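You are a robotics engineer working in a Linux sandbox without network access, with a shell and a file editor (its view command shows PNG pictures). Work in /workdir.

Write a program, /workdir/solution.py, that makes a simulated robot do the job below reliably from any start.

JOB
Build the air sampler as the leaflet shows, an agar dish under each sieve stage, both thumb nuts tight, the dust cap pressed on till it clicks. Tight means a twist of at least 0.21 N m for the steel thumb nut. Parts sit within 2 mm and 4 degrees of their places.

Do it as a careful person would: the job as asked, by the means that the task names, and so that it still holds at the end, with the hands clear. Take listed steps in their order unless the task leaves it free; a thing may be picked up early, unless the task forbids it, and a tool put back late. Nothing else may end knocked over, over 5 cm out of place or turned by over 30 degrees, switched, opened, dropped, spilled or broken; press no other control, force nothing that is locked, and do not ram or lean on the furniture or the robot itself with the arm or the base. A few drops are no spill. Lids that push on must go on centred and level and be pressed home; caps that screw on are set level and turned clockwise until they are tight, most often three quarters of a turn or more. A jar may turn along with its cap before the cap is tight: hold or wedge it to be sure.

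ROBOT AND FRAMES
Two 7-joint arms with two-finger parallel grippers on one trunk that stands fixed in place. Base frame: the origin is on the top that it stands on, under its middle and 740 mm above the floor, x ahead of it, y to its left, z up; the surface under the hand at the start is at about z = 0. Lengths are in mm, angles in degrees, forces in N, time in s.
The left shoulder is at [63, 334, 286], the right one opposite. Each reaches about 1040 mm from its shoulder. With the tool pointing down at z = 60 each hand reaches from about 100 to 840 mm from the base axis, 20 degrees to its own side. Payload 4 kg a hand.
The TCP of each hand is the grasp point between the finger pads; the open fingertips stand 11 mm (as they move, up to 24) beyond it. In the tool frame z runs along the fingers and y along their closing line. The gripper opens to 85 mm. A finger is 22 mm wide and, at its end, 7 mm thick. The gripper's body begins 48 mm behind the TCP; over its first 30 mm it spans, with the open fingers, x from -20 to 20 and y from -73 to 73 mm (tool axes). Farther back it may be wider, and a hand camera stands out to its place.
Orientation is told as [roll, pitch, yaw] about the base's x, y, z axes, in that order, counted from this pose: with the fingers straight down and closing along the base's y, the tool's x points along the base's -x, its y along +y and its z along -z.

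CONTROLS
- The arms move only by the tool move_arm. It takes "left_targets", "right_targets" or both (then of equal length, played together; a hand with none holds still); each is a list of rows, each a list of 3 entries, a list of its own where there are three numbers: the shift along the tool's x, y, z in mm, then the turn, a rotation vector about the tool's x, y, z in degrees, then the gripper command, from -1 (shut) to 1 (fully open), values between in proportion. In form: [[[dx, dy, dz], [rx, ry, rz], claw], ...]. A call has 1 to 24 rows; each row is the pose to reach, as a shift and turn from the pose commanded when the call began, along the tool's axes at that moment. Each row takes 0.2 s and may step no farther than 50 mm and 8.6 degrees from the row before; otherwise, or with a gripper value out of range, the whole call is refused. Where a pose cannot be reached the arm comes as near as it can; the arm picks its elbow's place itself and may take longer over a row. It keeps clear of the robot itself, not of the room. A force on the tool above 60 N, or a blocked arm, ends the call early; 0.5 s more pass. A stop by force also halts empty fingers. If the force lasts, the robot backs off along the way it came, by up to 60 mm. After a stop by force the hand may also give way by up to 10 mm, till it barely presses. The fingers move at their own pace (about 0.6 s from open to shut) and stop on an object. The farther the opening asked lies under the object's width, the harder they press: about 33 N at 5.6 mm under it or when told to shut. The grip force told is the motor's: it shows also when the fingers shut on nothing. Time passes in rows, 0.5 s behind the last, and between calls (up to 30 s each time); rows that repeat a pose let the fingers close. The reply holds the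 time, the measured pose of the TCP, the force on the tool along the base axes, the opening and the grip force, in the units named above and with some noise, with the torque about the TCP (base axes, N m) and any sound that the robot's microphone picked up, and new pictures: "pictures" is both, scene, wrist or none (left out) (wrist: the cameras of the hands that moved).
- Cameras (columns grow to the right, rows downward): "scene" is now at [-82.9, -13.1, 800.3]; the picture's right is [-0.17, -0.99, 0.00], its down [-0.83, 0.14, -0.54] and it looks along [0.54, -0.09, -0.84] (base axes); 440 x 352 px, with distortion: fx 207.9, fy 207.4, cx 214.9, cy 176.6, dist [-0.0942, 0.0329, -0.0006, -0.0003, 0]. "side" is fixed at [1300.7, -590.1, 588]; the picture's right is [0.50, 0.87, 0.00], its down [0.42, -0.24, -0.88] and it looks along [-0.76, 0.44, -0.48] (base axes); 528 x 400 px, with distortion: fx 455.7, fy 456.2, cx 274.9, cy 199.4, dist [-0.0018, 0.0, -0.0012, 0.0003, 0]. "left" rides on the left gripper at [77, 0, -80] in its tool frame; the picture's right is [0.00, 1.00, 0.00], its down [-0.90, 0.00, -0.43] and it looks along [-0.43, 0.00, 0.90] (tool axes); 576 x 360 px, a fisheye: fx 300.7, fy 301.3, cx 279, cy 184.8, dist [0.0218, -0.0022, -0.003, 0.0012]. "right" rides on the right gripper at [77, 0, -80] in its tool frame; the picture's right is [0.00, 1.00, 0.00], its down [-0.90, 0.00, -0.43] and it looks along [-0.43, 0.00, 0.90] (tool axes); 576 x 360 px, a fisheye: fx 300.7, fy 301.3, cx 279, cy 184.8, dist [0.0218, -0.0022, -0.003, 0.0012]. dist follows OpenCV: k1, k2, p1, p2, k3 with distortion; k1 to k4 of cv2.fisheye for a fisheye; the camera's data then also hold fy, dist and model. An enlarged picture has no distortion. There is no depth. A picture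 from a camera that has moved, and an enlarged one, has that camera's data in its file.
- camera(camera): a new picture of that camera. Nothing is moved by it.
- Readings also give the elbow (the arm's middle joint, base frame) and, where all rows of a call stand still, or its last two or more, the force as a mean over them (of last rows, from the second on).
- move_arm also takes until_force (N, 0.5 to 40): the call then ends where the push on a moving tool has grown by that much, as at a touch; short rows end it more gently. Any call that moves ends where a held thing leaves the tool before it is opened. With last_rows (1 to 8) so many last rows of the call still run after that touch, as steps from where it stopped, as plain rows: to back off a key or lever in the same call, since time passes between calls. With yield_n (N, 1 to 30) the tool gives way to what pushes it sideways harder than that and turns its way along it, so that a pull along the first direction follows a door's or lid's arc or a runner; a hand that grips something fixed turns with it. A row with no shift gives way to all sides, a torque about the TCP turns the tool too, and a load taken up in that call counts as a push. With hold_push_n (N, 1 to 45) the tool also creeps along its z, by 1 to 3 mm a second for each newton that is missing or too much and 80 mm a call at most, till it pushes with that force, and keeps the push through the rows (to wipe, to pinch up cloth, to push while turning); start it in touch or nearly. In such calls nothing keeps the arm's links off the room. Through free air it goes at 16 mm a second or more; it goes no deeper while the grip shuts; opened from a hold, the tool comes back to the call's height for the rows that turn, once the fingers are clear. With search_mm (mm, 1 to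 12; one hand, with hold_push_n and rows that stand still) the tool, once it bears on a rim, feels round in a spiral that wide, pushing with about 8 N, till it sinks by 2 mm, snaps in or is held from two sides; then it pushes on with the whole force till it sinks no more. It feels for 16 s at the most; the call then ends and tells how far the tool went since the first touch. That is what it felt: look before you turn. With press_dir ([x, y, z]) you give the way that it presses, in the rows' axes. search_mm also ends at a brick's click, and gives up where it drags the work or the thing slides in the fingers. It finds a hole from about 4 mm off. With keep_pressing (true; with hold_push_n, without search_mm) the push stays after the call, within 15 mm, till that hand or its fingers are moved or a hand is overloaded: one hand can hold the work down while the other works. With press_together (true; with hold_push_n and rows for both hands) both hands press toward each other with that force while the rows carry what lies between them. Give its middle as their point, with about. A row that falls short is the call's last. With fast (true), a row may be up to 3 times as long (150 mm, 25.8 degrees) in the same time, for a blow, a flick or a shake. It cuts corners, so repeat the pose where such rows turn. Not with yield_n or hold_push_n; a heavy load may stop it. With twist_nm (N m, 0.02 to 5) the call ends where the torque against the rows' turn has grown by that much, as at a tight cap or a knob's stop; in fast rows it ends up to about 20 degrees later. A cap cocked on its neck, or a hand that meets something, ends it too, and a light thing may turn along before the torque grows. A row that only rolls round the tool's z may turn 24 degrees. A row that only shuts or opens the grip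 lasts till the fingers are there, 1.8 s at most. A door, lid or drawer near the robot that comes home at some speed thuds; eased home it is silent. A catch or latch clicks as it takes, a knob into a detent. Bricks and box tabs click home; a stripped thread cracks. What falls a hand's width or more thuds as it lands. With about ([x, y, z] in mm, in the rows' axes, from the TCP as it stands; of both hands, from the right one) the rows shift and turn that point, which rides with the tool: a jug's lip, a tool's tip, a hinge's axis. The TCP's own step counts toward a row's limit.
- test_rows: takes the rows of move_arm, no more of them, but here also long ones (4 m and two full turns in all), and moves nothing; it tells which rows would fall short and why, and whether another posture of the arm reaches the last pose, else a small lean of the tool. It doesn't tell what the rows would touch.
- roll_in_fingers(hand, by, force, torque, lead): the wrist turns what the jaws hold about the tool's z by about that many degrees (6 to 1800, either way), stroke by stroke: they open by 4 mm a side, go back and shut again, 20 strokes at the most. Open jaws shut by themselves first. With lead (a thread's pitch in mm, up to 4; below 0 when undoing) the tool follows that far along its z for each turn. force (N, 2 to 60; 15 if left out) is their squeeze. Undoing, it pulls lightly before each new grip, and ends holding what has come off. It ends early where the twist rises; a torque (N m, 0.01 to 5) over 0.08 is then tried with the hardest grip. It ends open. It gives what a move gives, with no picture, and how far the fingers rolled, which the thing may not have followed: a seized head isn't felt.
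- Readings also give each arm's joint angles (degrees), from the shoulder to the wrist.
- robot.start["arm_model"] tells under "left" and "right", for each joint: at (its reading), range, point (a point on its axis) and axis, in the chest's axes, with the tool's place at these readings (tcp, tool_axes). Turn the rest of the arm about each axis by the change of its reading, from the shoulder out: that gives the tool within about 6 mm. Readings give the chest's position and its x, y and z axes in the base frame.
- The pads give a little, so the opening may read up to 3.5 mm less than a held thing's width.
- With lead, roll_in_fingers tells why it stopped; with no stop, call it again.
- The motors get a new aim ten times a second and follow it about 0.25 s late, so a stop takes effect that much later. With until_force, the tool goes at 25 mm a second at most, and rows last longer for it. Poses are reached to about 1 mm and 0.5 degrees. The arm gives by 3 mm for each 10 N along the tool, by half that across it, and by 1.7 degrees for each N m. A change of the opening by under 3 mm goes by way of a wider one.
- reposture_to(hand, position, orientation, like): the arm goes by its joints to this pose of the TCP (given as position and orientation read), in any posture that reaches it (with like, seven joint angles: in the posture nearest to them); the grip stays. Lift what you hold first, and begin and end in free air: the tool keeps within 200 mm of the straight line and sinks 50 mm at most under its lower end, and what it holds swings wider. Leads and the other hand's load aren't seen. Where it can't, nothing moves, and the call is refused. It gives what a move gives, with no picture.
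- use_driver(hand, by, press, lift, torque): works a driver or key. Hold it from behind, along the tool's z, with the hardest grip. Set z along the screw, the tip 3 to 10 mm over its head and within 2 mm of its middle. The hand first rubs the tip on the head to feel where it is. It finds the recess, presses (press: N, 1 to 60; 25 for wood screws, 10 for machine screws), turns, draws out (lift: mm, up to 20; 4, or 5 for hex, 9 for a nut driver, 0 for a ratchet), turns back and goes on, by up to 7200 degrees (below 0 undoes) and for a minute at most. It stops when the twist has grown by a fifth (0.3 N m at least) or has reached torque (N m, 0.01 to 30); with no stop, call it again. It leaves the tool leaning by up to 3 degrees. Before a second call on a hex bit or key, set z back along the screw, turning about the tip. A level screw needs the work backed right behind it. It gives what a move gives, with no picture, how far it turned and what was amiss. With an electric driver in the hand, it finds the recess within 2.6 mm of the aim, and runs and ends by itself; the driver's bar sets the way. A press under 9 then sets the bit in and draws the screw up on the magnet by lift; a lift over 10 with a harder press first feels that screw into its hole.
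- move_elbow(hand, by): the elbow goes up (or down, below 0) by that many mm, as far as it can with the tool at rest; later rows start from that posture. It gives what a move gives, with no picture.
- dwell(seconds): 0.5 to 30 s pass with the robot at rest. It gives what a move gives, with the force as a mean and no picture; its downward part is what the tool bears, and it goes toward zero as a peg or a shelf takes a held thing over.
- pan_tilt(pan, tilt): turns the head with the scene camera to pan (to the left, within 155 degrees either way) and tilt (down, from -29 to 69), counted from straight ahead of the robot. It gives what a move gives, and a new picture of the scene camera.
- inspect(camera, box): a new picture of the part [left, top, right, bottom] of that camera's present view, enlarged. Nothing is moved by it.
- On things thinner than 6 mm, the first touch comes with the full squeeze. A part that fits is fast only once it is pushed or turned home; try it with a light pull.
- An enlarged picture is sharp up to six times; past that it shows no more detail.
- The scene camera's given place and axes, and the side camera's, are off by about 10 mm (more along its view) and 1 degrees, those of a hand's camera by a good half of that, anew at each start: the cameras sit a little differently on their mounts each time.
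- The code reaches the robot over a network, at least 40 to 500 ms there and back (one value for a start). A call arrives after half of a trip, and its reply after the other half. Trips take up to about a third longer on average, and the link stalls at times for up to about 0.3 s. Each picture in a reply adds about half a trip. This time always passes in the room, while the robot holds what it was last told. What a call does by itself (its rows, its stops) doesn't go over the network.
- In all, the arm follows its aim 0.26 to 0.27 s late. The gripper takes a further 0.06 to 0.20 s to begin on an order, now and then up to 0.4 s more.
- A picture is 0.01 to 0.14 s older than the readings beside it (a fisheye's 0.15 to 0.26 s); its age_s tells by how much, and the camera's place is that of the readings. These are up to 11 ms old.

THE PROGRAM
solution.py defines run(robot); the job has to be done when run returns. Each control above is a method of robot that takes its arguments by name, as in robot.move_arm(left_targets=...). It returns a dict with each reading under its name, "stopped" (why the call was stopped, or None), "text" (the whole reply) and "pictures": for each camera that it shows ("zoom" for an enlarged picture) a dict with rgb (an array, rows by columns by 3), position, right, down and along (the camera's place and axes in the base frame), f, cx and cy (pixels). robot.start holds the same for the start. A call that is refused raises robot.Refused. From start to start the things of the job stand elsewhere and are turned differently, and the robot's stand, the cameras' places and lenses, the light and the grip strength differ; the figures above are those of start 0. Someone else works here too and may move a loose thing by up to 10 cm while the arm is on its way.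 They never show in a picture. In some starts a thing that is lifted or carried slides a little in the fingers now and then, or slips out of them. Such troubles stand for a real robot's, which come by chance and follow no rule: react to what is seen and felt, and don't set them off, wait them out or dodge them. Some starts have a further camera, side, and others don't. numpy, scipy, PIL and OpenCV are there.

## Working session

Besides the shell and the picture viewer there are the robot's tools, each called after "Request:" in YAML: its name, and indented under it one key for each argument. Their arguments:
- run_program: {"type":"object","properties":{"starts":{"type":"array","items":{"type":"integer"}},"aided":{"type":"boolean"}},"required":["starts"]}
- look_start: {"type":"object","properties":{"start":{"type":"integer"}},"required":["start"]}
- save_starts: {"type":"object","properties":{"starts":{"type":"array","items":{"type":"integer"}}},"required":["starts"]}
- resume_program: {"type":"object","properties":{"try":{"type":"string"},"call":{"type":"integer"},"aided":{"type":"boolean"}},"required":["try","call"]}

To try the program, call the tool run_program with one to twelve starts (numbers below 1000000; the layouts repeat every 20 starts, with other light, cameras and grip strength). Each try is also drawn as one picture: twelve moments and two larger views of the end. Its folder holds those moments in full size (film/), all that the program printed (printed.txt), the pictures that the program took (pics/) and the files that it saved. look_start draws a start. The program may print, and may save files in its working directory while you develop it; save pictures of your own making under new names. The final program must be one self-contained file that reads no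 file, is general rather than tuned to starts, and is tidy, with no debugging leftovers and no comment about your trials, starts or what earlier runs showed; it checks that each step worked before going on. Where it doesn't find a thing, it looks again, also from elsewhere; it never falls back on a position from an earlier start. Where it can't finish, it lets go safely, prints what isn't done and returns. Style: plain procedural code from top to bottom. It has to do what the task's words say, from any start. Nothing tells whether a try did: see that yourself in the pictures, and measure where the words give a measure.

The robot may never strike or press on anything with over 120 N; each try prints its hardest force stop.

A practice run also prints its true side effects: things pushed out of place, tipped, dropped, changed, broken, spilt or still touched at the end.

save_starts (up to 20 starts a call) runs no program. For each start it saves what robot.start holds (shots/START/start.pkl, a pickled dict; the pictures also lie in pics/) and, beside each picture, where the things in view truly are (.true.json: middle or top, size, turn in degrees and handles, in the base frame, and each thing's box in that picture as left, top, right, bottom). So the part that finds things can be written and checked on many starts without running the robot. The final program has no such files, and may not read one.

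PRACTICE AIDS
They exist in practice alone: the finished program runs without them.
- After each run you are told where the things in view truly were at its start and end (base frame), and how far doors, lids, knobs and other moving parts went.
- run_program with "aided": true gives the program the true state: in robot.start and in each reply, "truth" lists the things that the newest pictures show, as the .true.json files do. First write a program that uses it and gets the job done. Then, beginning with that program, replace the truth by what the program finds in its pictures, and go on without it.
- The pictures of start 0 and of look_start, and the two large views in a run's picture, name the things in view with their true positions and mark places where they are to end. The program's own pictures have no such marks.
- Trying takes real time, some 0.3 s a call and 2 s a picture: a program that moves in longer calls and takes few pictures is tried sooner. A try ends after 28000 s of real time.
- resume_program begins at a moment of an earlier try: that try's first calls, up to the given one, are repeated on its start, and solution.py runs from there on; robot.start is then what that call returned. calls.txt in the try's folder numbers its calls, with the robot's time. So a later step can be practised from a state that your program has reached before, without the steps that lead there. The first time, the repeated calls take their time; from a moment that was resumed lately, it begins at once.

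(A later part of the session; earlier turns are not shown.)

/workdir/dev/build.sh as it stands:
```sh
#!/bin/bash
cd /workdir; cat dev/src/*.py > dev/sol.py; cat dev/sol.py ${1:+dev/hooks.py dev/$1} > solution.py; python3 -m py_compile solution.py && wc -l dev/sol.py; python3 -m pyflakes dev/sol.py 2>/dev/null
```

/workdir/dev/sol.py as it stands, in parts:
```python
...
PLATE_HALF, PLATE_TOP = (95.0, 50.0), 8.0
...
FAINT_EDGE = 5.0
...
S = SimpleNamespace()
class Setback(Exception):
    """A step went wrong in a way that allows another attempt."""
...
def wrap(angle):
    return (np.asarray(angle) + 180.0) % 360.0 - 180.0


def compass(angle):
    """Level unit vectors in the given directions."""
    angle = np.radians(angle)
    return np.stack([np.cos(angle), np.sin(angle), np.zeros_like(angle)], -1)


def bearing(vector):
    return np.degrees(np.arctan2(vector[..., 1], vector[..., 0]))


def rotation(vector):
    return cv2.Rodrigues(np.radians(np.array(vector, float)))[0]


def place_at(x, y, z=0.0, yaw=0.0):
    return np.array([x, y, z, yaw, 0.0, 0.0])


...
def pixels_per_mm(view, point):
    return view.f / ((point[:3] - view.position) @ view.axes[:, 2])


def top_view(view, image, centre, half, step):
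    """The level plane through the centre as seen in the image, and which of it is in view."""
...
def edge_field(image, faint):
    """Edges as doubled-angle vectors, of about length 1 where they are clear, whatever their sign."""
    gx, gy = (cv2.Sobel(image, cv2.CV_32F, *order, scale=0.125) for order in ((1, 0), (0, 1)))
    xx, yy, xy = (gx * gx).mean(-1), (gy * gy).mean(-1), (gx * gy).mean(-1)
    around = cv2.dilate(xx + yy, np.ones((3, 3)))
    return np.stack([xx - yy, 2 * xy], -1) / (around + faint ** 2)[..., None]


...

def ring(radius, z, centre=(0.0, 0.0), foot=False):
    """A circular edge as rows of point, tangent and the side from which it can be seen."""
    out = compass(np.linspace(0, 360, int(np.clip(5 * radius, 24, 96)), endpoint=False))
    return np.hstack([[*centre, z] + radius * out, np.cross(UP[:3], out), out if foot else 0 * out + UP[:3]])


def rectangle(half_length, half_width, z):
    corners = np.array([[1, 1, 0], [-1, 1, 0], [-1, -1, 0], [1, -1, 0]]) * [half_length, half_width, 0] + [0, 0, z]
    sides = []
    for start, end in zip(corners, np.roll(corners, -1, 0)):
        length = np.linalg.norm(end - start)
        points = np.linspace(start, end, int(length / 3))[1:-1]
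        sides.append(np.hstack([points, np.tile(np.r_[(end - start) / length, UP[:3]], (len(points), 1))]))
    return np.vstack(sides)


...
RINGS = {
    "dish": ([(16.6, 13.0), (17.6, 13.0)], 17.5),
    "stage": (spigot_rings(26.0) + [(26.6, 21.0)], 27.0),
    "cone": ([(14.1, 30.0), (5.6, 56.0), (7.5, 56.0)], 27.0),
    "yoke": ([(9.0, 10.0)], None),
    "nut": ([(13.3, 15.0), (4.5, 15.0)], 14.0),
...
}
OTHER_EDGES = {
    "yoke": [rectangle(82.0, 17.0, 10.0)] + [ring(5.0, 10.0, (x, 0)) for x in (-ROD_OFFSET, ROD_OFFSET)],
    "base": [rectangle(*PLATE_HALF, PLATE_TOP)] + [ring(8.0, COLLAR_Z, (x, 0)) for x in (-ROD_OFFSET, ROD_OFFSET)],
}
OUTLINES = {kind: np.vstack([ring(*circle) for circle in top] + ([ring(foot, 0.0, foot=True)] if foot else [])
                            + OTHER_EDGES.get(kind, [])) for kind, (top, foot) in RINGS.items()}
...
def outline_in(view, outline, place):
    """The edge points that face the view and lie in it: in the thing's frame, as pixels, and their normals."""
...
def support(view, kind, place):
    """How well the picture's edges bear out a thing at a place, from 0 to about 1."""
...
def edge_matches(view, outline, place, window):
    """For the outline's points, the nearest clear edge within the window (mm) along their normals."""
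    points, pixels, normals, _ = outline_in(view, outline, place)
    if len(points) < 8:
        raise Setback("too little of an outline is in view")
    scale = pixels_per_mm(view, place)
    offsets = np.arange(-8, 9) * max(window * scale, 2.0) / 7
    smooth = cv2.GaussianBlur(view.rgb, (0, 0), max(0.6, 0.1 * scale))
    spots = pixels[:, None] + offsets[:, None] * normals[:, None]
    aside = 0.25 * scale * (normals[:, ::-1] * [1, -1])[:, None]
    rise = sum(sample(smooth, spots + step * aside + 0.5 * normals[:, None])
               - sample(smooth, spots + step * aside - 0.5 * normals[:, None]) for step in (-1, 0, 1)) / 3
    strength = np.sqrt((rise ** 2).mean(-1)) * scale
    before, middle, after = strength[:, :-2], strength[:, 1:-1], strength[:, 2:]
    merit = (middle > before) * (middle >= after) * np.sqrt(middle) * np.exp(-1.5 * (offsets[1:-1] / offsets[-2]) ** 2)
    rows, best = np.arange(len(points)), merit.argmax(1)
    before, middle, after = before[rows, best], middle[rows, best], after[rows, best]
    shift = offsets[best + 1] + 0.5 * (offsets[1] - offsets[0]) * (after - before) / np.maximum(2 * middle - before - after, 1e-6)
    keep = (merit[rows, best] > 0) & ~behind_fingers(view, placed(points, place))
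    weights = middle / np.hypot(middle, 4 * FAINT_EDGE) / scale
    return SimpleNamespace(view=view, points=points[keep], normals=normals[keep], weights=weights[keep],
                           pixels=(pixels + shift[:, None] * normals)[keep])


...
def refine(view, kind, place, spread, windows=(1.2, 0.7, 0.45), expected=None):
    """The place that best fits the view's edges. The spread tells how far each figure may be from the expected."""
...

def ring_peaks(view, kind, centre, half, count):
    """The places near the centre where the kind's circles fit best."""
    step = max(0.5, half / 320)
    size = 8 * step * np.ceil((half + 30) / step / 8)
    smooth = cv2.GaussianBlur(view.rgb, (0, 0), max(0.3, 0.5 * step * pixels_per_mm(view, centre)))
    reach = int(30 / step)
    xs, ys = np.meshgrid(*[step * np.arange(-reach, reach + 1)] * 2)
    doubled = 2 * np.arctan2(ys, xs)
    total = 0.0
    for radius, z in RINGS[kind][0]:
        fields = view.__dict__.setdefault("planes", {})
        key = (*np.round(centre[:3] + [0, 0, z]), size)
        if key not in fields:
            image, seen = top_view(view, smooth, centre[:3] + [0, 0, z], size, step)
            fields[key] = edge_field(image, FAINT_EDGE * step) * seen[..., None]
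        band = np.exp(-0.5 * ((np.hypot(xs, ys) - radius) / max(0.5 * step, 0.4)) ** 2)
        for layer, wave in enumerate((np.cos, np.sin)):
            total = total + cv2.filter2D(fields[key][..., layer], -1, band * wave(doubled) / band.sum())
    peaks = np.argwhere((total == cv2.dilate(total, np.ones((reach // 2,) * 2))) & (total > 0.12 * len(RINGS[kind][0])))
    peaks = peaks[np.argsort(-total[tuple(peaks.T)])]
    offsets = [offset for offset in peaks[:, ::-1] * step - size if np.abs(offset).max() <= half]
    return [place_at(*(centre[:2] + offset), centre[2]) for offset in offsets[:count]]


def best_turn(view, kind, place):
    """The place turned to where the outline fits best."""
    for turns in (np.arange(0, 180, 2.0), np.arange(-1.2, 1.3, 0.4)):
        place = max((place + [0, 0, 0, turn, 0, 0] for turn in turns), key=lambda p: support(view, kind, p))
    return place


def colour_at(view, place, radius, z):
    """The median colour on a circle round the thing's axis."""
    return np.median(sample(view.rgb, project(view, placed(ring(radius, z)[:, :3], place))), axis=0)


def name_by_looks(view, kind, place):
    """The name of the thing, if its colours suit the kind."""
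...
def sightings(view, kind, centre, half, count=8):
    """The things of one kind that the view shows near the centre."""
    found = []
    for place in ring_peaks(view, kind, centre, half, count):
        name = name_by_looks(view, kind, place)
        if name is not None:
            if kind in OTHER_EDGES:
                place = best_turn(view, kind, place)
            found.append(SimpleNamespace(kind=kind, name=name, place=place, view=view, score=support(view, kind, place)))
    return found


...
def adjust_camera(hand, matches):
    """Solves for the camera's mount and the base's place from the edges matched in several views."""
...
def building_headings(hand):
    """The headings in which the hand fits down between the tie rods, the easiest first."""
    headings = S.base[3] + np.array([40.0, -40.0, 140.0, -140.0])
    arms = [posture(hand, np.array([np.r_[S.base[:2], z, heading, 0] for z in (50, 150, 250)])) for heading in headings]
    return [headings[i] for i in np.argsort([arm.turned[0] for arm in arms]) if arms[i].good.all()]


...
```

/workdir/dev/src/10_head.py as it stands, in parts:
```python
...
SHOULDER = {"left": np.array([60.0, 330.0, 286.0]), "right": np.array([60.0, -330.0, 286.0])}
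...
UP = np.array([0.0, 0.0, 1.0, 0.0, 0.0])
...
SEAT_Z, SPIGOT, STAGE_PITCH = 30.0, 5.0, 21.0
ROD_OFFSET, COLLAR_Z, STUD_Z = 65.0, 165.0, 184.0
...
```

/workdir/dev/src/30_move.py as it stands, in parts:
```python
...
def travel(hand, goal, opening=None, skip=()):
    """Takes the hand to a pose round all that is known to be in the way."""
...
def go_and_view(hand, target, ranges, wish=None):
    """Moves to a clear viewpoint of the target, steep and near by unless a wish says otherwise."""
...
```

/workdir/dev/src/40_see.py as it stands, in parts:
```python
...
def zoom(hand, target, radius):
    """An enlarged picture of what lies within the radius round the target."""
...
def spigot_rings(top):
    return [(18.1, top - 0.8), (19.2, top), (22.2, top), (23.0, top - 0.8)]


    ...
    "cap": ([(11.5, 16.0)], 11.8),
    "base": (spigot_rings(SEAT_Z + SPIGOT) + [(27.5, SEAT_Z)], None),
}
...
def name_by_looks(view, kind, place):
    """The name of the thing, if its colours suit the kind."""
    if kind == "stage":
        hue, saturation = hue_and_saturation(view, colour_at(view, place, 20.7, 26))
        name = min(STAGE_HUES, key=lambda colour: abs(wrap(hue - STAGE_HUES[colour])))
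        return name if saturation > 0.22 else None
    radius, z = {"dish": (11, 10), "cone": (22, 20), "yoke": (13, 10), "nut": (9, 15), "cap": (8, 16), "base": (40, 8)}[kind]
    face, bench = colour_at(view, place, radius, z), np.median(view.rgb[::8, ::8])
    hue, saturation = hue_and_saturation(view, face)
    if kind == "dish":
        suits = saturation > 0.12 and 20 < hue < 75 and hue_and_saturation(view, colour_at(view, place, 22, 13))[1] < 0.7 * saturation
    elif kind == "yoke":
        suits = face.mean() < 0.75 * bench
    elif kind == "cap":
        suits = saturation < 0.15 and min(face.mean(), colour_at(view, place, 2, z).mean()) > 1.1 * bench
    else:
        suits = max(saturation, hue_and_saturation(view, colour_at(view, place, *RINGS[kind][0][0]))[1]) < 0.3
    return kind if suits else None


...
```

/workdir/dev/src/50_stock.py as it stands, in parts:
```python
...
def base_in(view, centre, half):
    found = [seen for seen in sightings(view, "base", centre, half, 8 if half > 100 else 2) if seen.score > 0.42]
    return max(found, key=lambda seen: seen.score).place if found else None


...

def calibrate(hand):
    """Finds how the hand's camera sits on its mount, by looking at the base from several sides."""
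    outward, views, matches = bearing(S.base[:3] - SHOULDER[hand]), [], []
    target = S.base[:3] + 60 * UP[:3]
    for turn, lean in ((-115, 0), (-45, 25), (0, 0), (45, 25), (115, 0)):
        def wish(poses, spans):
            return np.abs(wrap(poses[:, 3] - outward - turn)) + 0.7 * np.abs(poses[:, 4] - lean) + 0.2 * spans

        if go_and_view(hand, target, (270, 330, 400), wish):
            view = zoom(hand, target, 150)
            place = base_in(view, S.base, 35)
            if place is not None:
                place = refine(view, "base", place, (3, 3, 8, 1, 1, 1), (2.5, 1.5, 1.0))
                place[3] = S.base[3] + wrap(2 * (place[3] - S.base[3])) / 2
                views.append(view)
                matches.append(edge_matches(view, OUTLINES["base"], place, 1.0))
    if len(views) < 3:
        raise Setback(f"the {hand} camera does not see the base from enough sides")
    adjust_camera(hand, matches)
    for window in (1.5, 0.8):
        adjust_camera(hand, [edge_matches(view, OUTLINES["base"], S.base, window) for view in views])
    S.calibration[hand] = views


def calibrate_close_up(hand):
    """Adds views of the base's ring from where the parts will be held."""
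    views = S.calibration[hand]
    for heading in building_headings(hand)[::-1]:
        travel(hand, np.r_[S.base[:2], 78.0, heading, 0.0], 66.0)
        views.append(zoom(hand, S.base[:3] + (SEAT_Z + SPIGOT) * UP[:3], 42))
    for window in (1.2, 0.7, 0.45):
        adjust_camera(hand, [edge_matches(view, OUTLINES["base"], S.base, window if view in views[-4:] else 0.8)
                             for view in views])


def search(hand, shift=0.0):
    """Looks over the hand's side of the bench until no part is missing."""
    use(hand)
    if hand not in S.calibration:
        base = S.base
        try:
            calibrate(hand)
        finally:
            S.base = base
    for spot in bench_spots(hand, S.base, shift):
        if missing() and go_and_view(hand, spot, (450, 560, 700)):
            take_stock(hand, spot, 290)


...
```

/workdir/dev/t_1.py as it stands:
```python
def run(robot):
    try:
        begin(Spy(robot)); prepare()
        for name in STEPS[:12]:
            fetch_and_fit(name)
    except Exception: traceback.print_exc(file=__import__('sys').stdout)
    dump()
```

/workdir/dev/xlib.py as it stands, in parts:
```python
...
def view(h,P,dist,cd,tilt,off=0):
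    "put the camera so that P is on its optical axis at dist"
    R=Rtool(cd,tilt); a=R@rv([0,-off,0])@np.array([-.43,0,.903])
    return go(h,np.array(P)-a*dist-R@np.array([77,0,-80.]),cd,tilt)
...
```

View /workdir/dev/a.png

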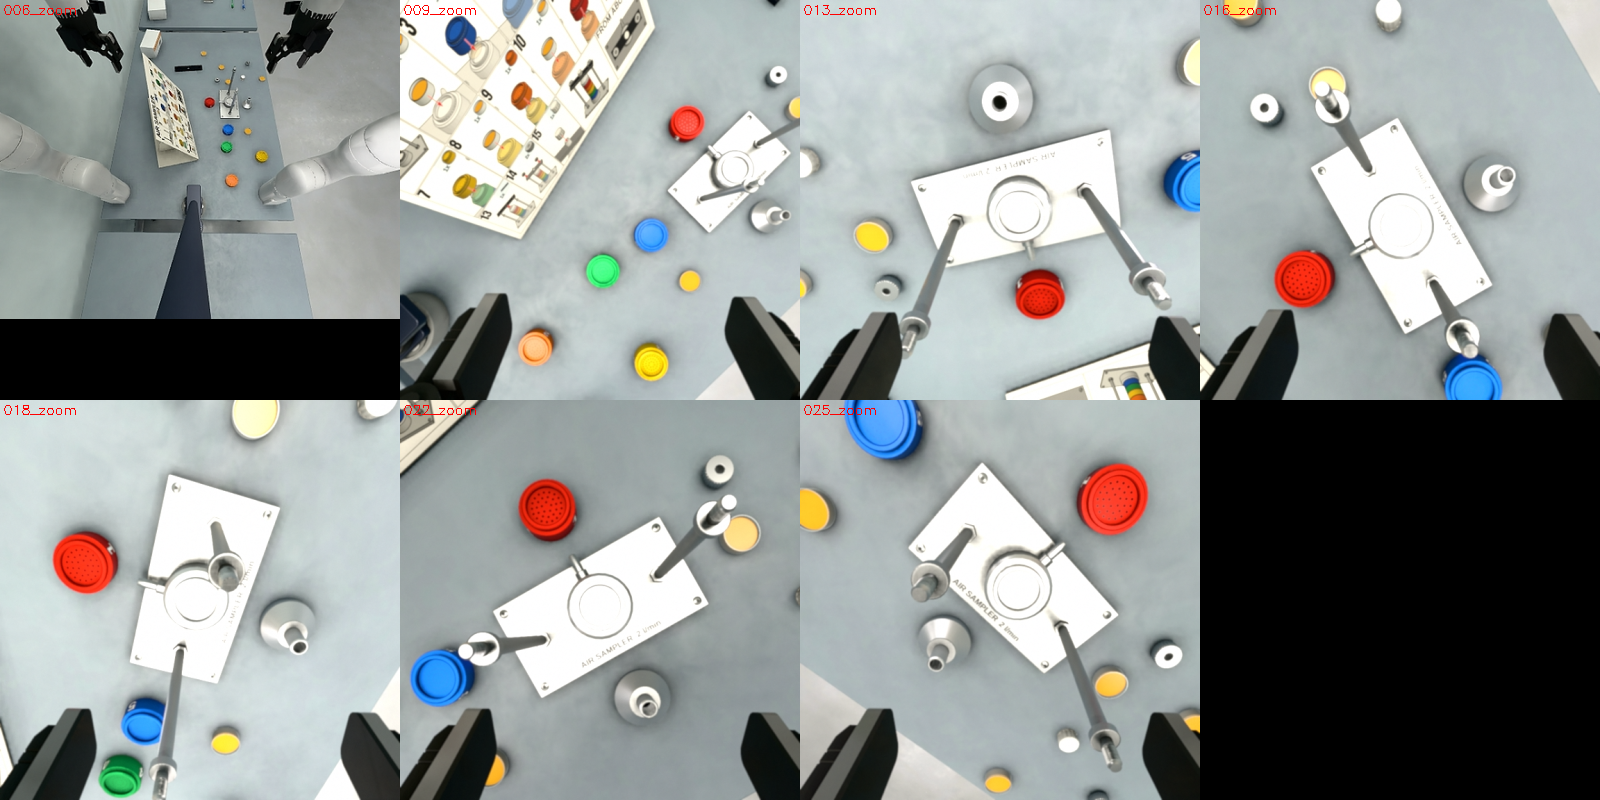

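```bash
cd /workdir; python3 - <<'E'
p='dev/src/40_see.py'; s=open(p).read()
old=s[s.index("def ring_peaks("):s.index("def colour_at(")]
new='''def likely_places(view, kind, centre, half, count):
    """The places near the centre where the edges on the thing's top fit best, by trying them all."""
    oblong = kind in OBLONGS
    outline = rectangle(*OBLONGS[kind], 1.0) if oblong else np.vstack([ring(*circle, gap=0.5) for circle in RINGS[kind][0]])
    step = max(1.5, half / 150) if oblong else max(0.5, half / 320)
    reach = int(np.linalg.norm(outline[:, :2], axis=1).max() / step) + 3
    size = 8 * step * np.ceil((half + (110 if oblong else 30)) / step / 8)
    fields = view.__dict__.setdefault("planes", {})
    for z in np.unique(outline[:, 2].round()):
        if (z, size, *centre[:3]) not in fields:
            smooth = cv2.GaussianBlur(view.rgb, (0, 0), max(0.3, 0.5 * step * pixels_per_mm(view, centre)))
            image, seen = top_view(view, smooth, centre[:3] + [0, 0, z], size, step)
            fields[z, size, *centre[:3]] = edge_field(image, FAINT_EDGE * min(step, 1.0)) * seen[..., None]
    yaws, totals = np.arange(0, 180, 2.5) if oblong else [0.0], []
    for yaw in yaws:
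        turned, total = rotation([0, 0, yaw]), 0.0
        cells = np.round(outline[:, :3] @ turned.T / step).astype(int) + reach
        doubled = 2 * np.radians(bearing(outline[:, 3:6]) + yaw + 90)
        for z in np.unique(outline[:, 2].round()):
            level = outline[:, 2].round() == z
            for layer, wave in enumerate((np.cos, np.sin)):
                kernel = np.zeros((2 * reach + 1,) * 2)
                np.add.at(kernel, (cells[level, 1], cells[level, 0]), wave(doubled[level]) / len(outline))
                total = total + cv2.filter2D(fields[z, size, *centre[:3]][..., layer], -1, kernel)
        totals.append(cv2.GaussianBlur(total, (0, 0), 0.7))
    total, best = np.max(totals, 0), np.argmax(totals, 0)
    peaks = np.argwhere((total == cv2.dilate(total, np.ones((int(15 / step),) * 2))) & (total > 0.1))
    peaks = [(i, j) for i, j in peaks[np.argsort(-total[tuple(peaks.T)])] if np.abs(np.array([i, j]) * step - size).max() <= half]
    return [place_at(centre[0] + j * step - size, centre[1] + i * step - size, centre[2], yaws[best[i, j]])
            for i, j in peaks[:count]]


'''
s=s.replace(old,new)
s=s.replace('''    for place in ring_peaks(view, kind, centre, half, count):
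        name = name_by_looks(view, kind, place)
        if name is not None:
            if kind in OTHER_EDGES:
                place = best_turn(view, kind, place)
''','''    for place in likely_places(view, kind, centre, half, count):
        name = name_by_looks(view, kind, place)
        if name is not None:
            if kind in OBLONGS:
                place = refine(view, kind, place, (2, 2, 0, 2, 0, 0), (2.5, 1.5))
''')
s=s.replace("def ring(radius, z, centre=(0.0, 0.0), foot=False):","def ring(radius, z, centre=(0.0, 0.0), foot=False, gap=1.5):")
s=s.replace("int(np.clip(5 * radius, 24, 96))","max(int(2 * np.pi * radius / gap), 32)")
s=s.replace("def rectangle(half_length, half_width, z):","def rectangle(half_length, half_width, z, gap=2.0):").replace("int(length / 3))","int(length / gap))")
s=s.replace('''OTHER_EDGES = {
    "yoke": [rectangle(82.0, 17.0, 10.0)] + [ring''','''OBLONGS = {"yoke": (82.0, 17.0, 10.0), "base": (*PLATE_HALF, PLATE_TOP)}
OTHER_EDGES = {
    "yoke": [rectangle(*OBLONGS["yoke"])] + [ring''').replace('[rectangle(*PLATE_HALF, PLATE_TOP)]','[rectangle(*OBLONGS["base"])]')
s=s.replace('''    if len(points) < 8:
        raise Setback("too little of an outline is in view")
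''','''    if len(points) < 8:
        return SimpleNamespace(view=view, points=points, normals=normals, weights=np.zeros(len(points)), pixels=pixels)
''')
open(p,'w').write(s)
E
dev/build.sh t_1.py
cat > dev/ov.py <<'E'
import sys,os,pickle,time,glob; os.chdir('/workdir'); sys.path[:0]=['/workdir/dev']
from sol import *
import sol
np.set_printoptions(suppress=True,linewidth=200,precision=2)
S.mount={c:np.zeros(7) for c in('left','right','scene')}
def load(run):
    L=pickle.load(open(glob.glob(f'/workdir/runs/{run}/log.pkl')[0],'rb'))
    for l in L:
        l['v']=SimpleNamespace(**l['view']); l['v'].rgb=l['v'].rgb.astype('f')
    return L
def draw(v,items,size=576,tag=''):
    k=size/v.rgb.shape[1]; im=cv2.resize(v.rgb[:,:,::-1].astype('u1'),None,fx=k,fy=k,interpolation=cv2.INTER_CUBIC if k>1 else cv2.INTER_AREA)
    for kind,place in items:
        _,px,_,_=outline_in(v,OUTLINES[kind] if isinstance(kind,str) else kind,place)
        for p in px[::2]: cv2.circle(im,tuple(int(a) for a in ((p+.5)*k-.5)*16),12,(255,0,255),-1,cv2.LINE_AA,4)
    cv2.putText(im,tag,(3,14),0,0.5,(0,0,255),1); return im
def sheet(ims,cols):
    h=max(i.shape[0] for i in ims); w=max(i.shape[1] for i in ims); M=np.zeros((h*-(-len(ims)//cols),w*cols,3),'u1')
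    for k,im in enumerate(ims): M[k//cols*h:k//cols*h+im.shape[0],k%cols*w:k%cols*w+im.shape[1]]=im
    if os.path.exists('/workdir/dev/a.png'): os.remove('/workdir/dev/a.png')
    cv2.imwrite('/workdir/dev/a.png',M)
E
cat > dev/tmp/e1.py <<'E'
import sys; sys.path.insert(0,'/workdir/dev')
from ov import *
L=load('008_start0'); S.base=place_at(553,-197.8,0,-.4); ims=[]; M=[]
for l in L[1:]:
    v=l['v']; t=time.time(); f=sightings(v,'base',S.base,35,2); print([(s.place[:4],round(s.score,2)) for s in f],time.time()-t)
    place=refine(v,'base',f[0].place,(3,3,8,1,1,1),(2.5,1.5,1.0)); place[3]=wrap(2*place[3])/2; print('   ',place,support(v,'base',place)); M.append(edge_matches(v,OUTLINES['base'],place,1.0))
t=time.time(); adjust_camera('right',M); print(S.mount['right'],S.base,time.time()-t)
for w in (1.5,.8,.8):
    adjust_camera('right',[edge_matches(l['v'],OUTLINES['base'],S.base,w) for l in L[1:]]); print(S.mount['right'],S.base)
sheet([draw(l['v'],[('base',S.base)],800) for l in L[1:5]],2)
E
python3 dev/tmp/e1.py
```

```text
1289 dev/sol.py
[(array([ 538.97, -181.76,    0.  ,   -0.55]), np.float64(0.36)), (array([ 578.61, -182.15,    0.  ,   -0.58]), np.float64(0.12))] 1.707169771194458
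    [ 540.27 -182.27    3.67   -0.58    0.89    0.34] 0.4485080736667384
[(array([ 541.09, -191.45,    0.  ,   -0.7 ]), np.float64(0.32)), (array([ 569.64, -192.17,    0.  ,   -0.37]), np.float64(0.16))] 1.412783145904541
    [ 541.94 -191.81    3.46   -0.72   -0.33   -0.26] 0.3997308058463234
[(array([ 551.71, -194.26,    0.  ,   -0.45]), np.float64(0.33)), (array([ 526.19, -195.04,    0.  ,    0.25]), np.float64(0.12))] 1.1224303245544434
    [ 551.69 -194.69    4.71   -0.5    -0.62    0.69] 0.45415924745930636
[(array([ 557.93, -192.87,    0.  ,   -0.5 ]), np.float64(0.37)), (array([ 520.16, -192.75,    0.  ,   -0.82]), np.float64(0.16))] 1.1589586734771729
    [ 557.09 -193.13    2.9    -0.73   -0.25    0.04] 0.4513614792614895
[(array([ 556.48, -180.1 ,    0.  ,   -0.4 ]), np.float64(0.46)), (array([ 581.9 , -181.06,    0.  ,   -0.92]), np.float64(0.15))] 0.9186224937438965
    [ 556.74 -179.96    3.1    -0.42   -0.01   -0.61] 0.5205781003266676
[-6.37  0.79  3.03  0.65 -0.51 -0.06  0.66] [ 549.79 -185.66   -0.42   -0.64    0.      0.  ] 2.004070997238159
[-6.05  0.47  3.37  0.61 -0.56  0.05  0.53] [ 549.88 -185.7    -0.33   -0.76    0.      0.  ]
[-5.93  0.18  4.11  0.56 -0.58  0.07  0.28] [ 549.91 -185.73   -0.31   -0.78    0.      0.  ]
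[-6.   -0.04  4.66  0.53 -0.56  0.07  0.11] [ 549.91 -185.74   -0.31   -0.78    0.      0.  ]
```

View /workdir/dev/a.png

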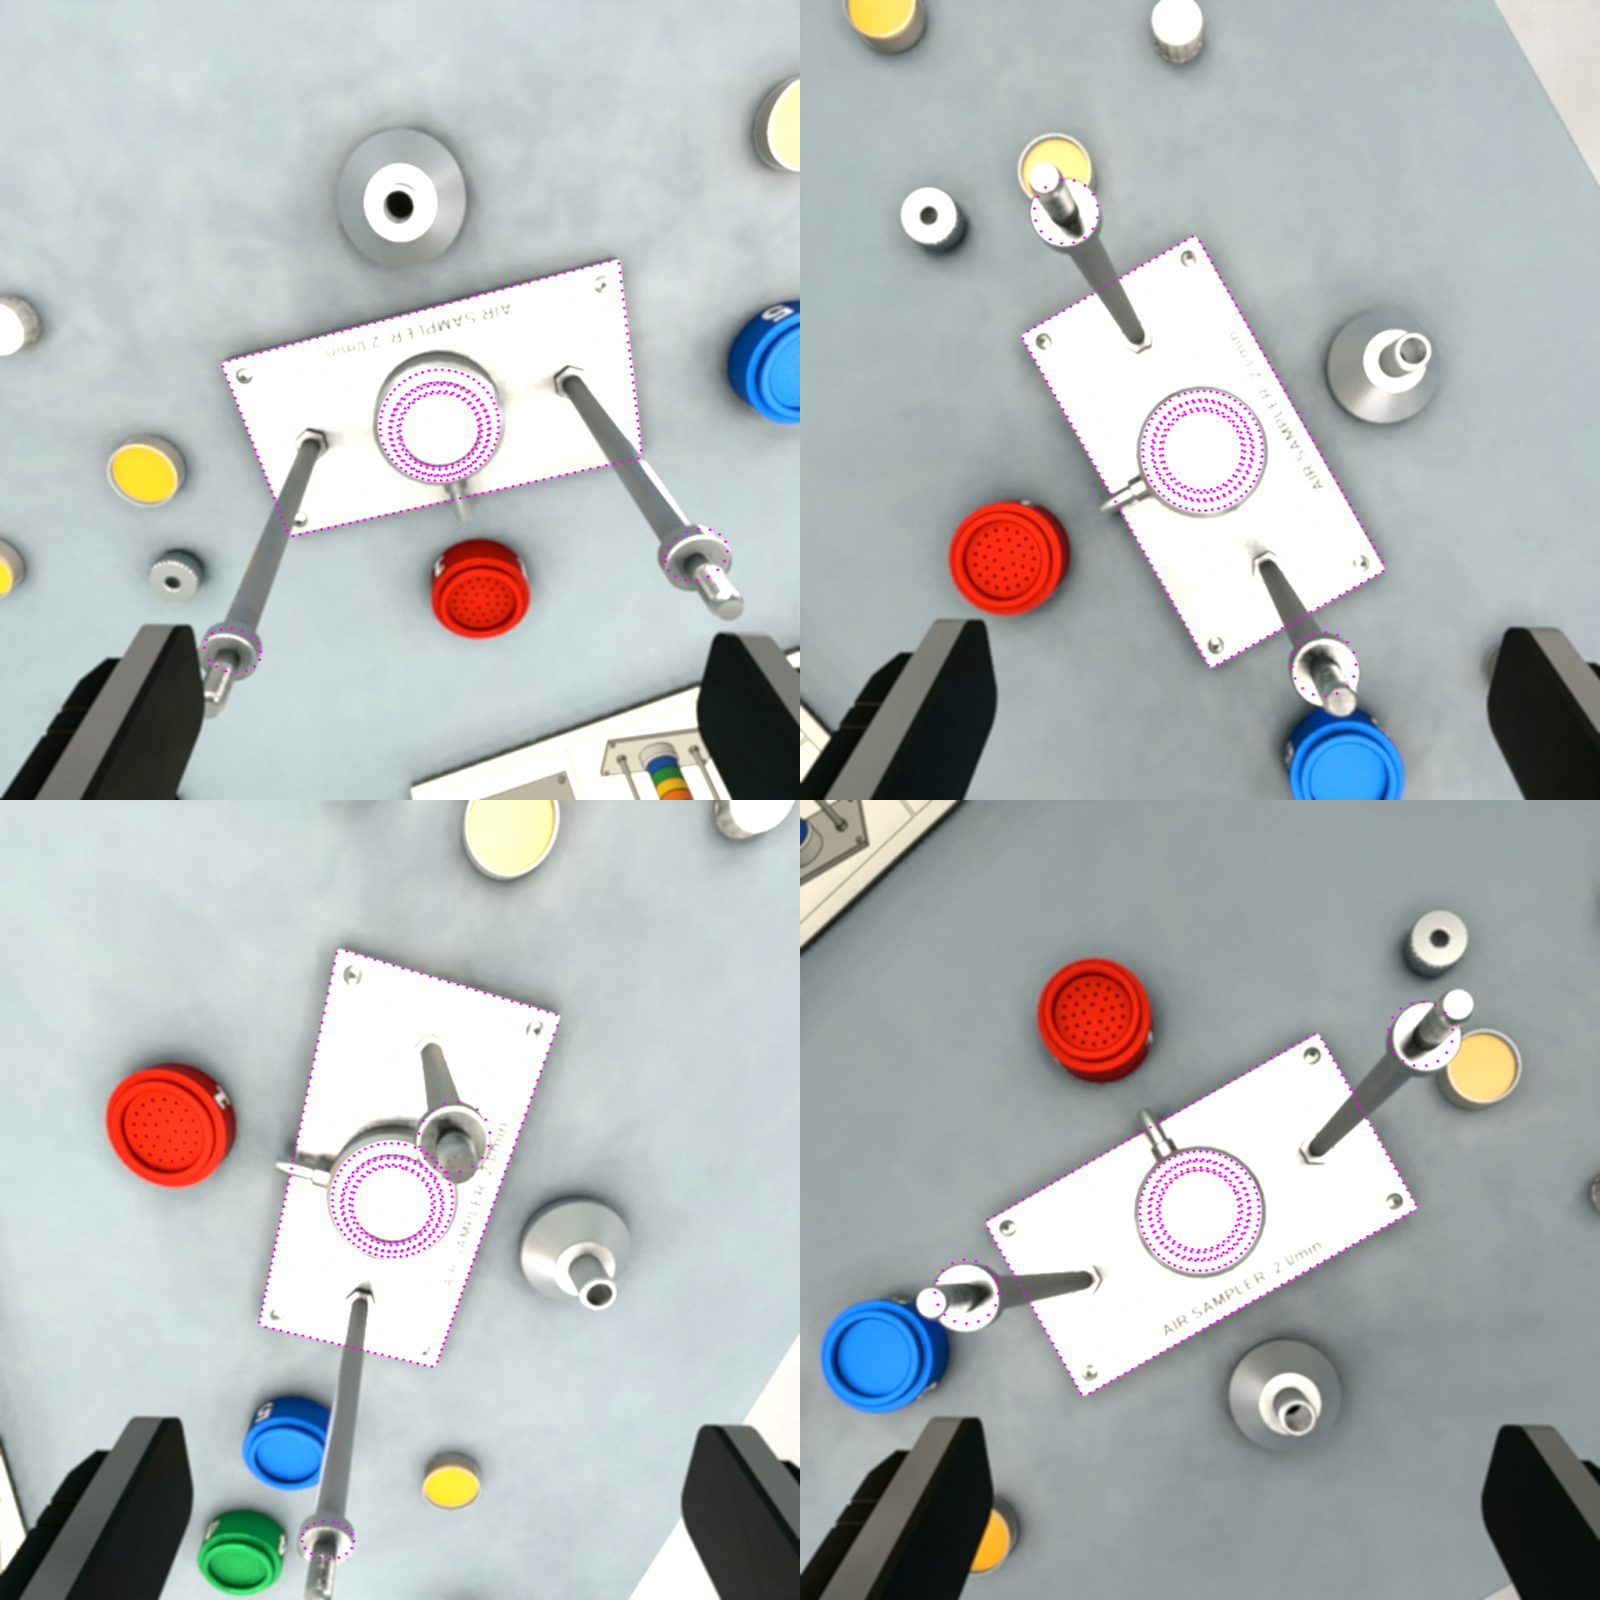

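```bash
cd /workdir; python3 - <<'E'
p='dev/src/40_see.py'; s=open(p).read()
s=s.replace('''    "base": (spigot_rings(SEAT_Z + SPIGOT) + [(27.5, SEAT_Z)], None),''','''    "base": ([], None),
    "seat": (spigot_rings(SEAT_Z + SPIGOT), None),''')
s=s.replace('''[rectangle(*OBLONGS["base"])] + [ring(8.0, COLLAR_Z, (x, 0)) for x in (-ROD_OFFSET, ROD_OFFSET)],''','''[rectangle(*OBLONGS["base"])],''')
s=s.replace('''"base": (40, 8)}[kind]''','''"base": (40, 8), "seat": (10, 30)}[kind]''')
s=s.replace('''    else:
        suits = max(saturation''','''    elif kind == "base":
        suits = saturation < 0.3
    else:
        suits = max(saturation''')
open(p,'w').write(s)
p='dev/src/50_stock.py'; s=open(p).read()
s=s.replace('''sightings(view, "base", centre, half, 8 if half > 100 else 2) if seen.score > 0.42]''','''sightings(view, "base", centre, half, 3) if seen.score > 0.45]''')
old=s[s.index("def calibrate(hand)"):s.index("def search(hand")]
new='''def calibrate(hand):
    """Finds how the hand's camera sits on its mount, by looking at the base from several sides."""
    outward, views, matches = bearing(S.base[:3] - SHOULDER[hand]), [], []
    for turn, lean, aside, span in ((-115, 0, 0, 330), (-40, 25, 120, 400), (-40, 25, -120, 400),
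                                    (20, 0, 0, 330), (50, 40, 0, 400), (115, 0, 0, 330)):
        def wish(poses, spans):
            return np.abs(wrap(poses[:, 3] - outward - turn)) + 0.7 * np.abs(poses[:, 4] - lean) + 0.2 * spans

        if go_and_view(hand, S.base[:3] + aside * compass(outward + turn + 90), (span, span + 70, span + 140), wish):
            view = zoom(hand, S.base, 135)
            place = base_in(view, S.base, 35)
            if place is not None:
                place = refine(view, "base", place, (3, 3, 8, 1, 1, 1), (2.5, 1.5, 1.0))
                place[3] = S.base[3] + wrap(2 * (place[3] - S.base[3])) / 2
                views.append(view)
                matches.append(edge_matches(view, OUTLINES["base"], place, 1.0))
    if len(views) < 4:
        raise Setback(f"the {hand} camera does not see the base from enough sides")
    adjust_camera(hand, matches)
    S.calibration[hand] = matches


def calibrate_close_up(hand):
    """Adds views of the base's ring from where the parts will be held."""
    matches = S.calibration[hand]
    for heading in building_headings(hand)[::-1]:
        travel(hand, np.r_[S.base[:2], 72.0, heading, 0.0], 66.0)
        view = zoom(hand, S.base[:3] + (SEAT_Z + SPIGOT) * UP[:3], 42)
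        for place in likely_places(view, "seat", S.base, 5, 1):
            place = refine(view, "seat", place + [0, 0, 0, S.base[3], 0, 0], (1, 1, 2, 0, 0, 0))
            matches.append(edge_matches(view, OUTLINES["seat"], place, 0.45))
    adjust_camera(hand, matches)


'''
s=s.replace(old,new)
open(p,'w').write(s)
E
dev/build.sh t_1.py
```

```text
1291 dev/sol.py
```

Request:
run_program:
  starts: [0,15]
  aided: true

```text
start 0: the program ran to its end; ended at 317 s after 130 calls; force stops 0; side effects: none; picture: runs/009_start0/film.png
truly, at the start (base frame, mm): agar dish middle [376.0, -269.0, 7.0], turned 4.0 degrees; blue sieve stage middle [382.0, -169.0, 13.0], turned 137.0 degrees; agar dish middle [818.0, -157.0, 7.0], turned -12.0 degrees; green sieve stage middle [285.0, -156.0, 13.0], turned 27.0 degrees; agar dish middle [704.0, -190.0, 7.0], turned -173.0 degrees; yellow sieve stage middle [236.0, -319.0, 13.0], turned 104.0 degrees; agar dish middle [933.0, -51.0, 7.0], turned -35.0 degrees; orange sieve stage middle [117.0, -169.0, 13.0], turned -142.0 degrees; agar dish middle [728.0, -389.0, 7.0], turned -9.0 degrees; red sieve stage middle [552.0, -79.0, 13.0], turned -76.0 degrees; inlet cone middle [542.0, -282.0, 28.0], turned -34.0 degrees; black yoke middle [811.0, 42.0, 5.0], turned -85.0 degrees; steel thumb nut middle [714.0, -127.0, 8.0], turned -48.0 degrees; steel thumb nut middle [848.0, -316.0, 8.0], turned -48.0 degrees; white dust cap middle [736.0, -277.0, 8.0], turned -37.0 degrees; sampler leaflet middle [405.0, 120.0, 133.0], turned 13.0 degrees
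truly, at the end (base frame, mm): agar dish middle [551.0, -185.0, 58.0], turned 33.0 degrees; blue sieve stage middle [550.0, -185.0, 43.0], turned 137.0 degrees; agar dish middle [818.0, -157.0, 7.0], turned -12.0 degrees; green sieve stage middle [285.0, -156.0, 13.0], turned 27.0 degrees; agar dish middle [550.0, -186.0, 37.0], turned -176.0 degrees; yellow sieve stage middle [236.0, -319.0, 13.0], turned 104.0 degrees; agar dish middle [933.0, -51.0, 7.0], turned -35.0 degrees; orange sieve stage middle [117.0, -169.0, 13.0], turned -142.0 degrees; agar dish middle [728.0, -389.0, 7.0], turned -9.0 degrees; red sieve stage middle [552.0, -79.0, 13.0], turned -76.0 degrees; inlet cone middle [542.0, -282.0, 28.0], turned -34.0 degrees; black yoke middle [811.0, 42.0, 5.0], turned -85.0 degrees; steel thumb nut middle [714.0, -127.0, 8.0], turned -48.0 degrees; steel thumb nut middle [848.0, -316.0, 8.0], turned -48.0 degrees; white dust cap middle [736.0, -277.0, 8.0], turned -37.0 degrees; sampler leaflet middle [405.0, 120.0, 133.0], turned 13.0 degrees
 -185.94   51.  ]
#130 t317 locate dish False [ 550.45 -185.22   51.     29.5 ] sup 0.82 true- [0.55 0.22 0.5  0.  ]
Traceback (most recent call last):
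  File "solution.py", line 1350, in run
    fetch_and_fit(name)
    ~~~~~~~~~~~~~^^^^^^
  File "solution.py", line 1261, in fetch_and_fit
    put_in_place(hand)
    ~~~~~~~~~~~~^^^^^^
  File "solution.py", line 1247, in put_in_place
    raise Setback(f"the {part.name} is not in its place")
<run_path>.Setback: the dish is not in its place
cpu 70

start 15: the program ran to its end; ended at 191 s after 78 calls; force stops 0; side effects: as dish3 is still touched; picture: runs/009_start15/film.png
truly, at the start (base frame, mm): agar dish middle [290.0, -350.0, 7.0], turned -149.0 degrees; blue sieve stage middle [151.0, -170.0, 13.0], turned -164.0 degrees; agar dish middle [324.0, -187.0, 7.0], turned 41.0 degrees; green sieve stage middle [396.0, 4.0, 13.0], turned 62.0 degrees; agar dish middle [587.0, -362.0, 7.0], turned -125.0 degrees; yellow sieve stage middle [33.0, -165.0, 13.0], turned -19.0 degrees; agar dish middle [365.0, -89.0, 7.0], turned 156.0 degrees; orange sieve stage middle [123.0, -64.0, 13.0], turned 123.0 degrees; agar dish middle [630.0, -211.0, 7.0], turned 39.0 degrees; red sieve stage middle [194.0, -346.0, 13.0], turned -54.0 degrees; inlet cone middle [532.0, -64.0, 28.0], turned 123.0 degrees; black yoke middle [667.0, -106.0, 5.0], turned 154.0 degrees; steel thumb nut middle [764.0, -364.0, 8.0], turned 22.0 degrees; steel thumb nut middle [867.0, -337.0, 8.0], turned -119.0 degrees; white dust cap middle [404.0, -323.0, 8.0], turned -18.0 degrees; sampler leaflet middle [473.0, 201.0, 133.0], turned 14.0 degrees
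truly, at the end (base frame, mm): agar dish middle [290.0, -350.0, 7.0], turned -149.0 degrees; blue sieve stage middle [151.0, -170.0, 13.0], turned -164.0 degrees; agar dish middle [324.0, -187.0, 7.0], turned 41.0 degrees; green sieve stage middle [396.0, 4.0, 13.0], turned 62.0 degrees; agar dish middle [587.0, -362.0, 7.0], turned -125.0 degrees; yellow sieve stage middle [33.0, -165.0, 13.0], turned -19.0 degrees; agar dish middle [453.0, -181.0, 53.0], turned 116.0 degrees; orange sieve stage middle [123.0, -64.0, 13.0], turned 123.0 degrees; agar dish middle [630.0, -211.0, 7.0], turned 39.0 degrees; red sieve stage middle [194.0, -346.0, 13.0], turned -54.0 degrees; inlet cone middle [532.0, -64.0, 28.0], turned 123.0 degrees; black yoke middle [667.0, -106.0, 5.0], turned 154.0 degrees; steel thumb nut middle [764.0, -364.0, 8.0], turned 22.0 degrees; steel thumb nut middle [867.0, -337.0, 8.0], turned -119.0 degrees; white dust cap middle [404.0, -323.0, 8.0], turned -18.0 degrees; sampler leaflet middle [473.0, 201.0, 133.0], turned 14.0 degrees
, as far along as the tool got"}
#77 t190 lowered 6.1 off [ 1.02 -0.09] seat [ 451.33 -186.21   30.  ]
Traceback (most recent call last):
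  File "solution.py", line 1350, in run
    fetch_and_fit(name)
    ~~~~~~~~~~~~~^^^^^^
  File "solution.py", line 1261, in fetch_and_fit
    put_in_place(hand)
    ~~~~~~~~~~~~^^^^^^
  File "solution.py", line 1243, in put_in_place
    raise Setback(f"the {part.name} does not go into its place")
<run_path>.Setback: the dish does not go into its place
cpu 45
```

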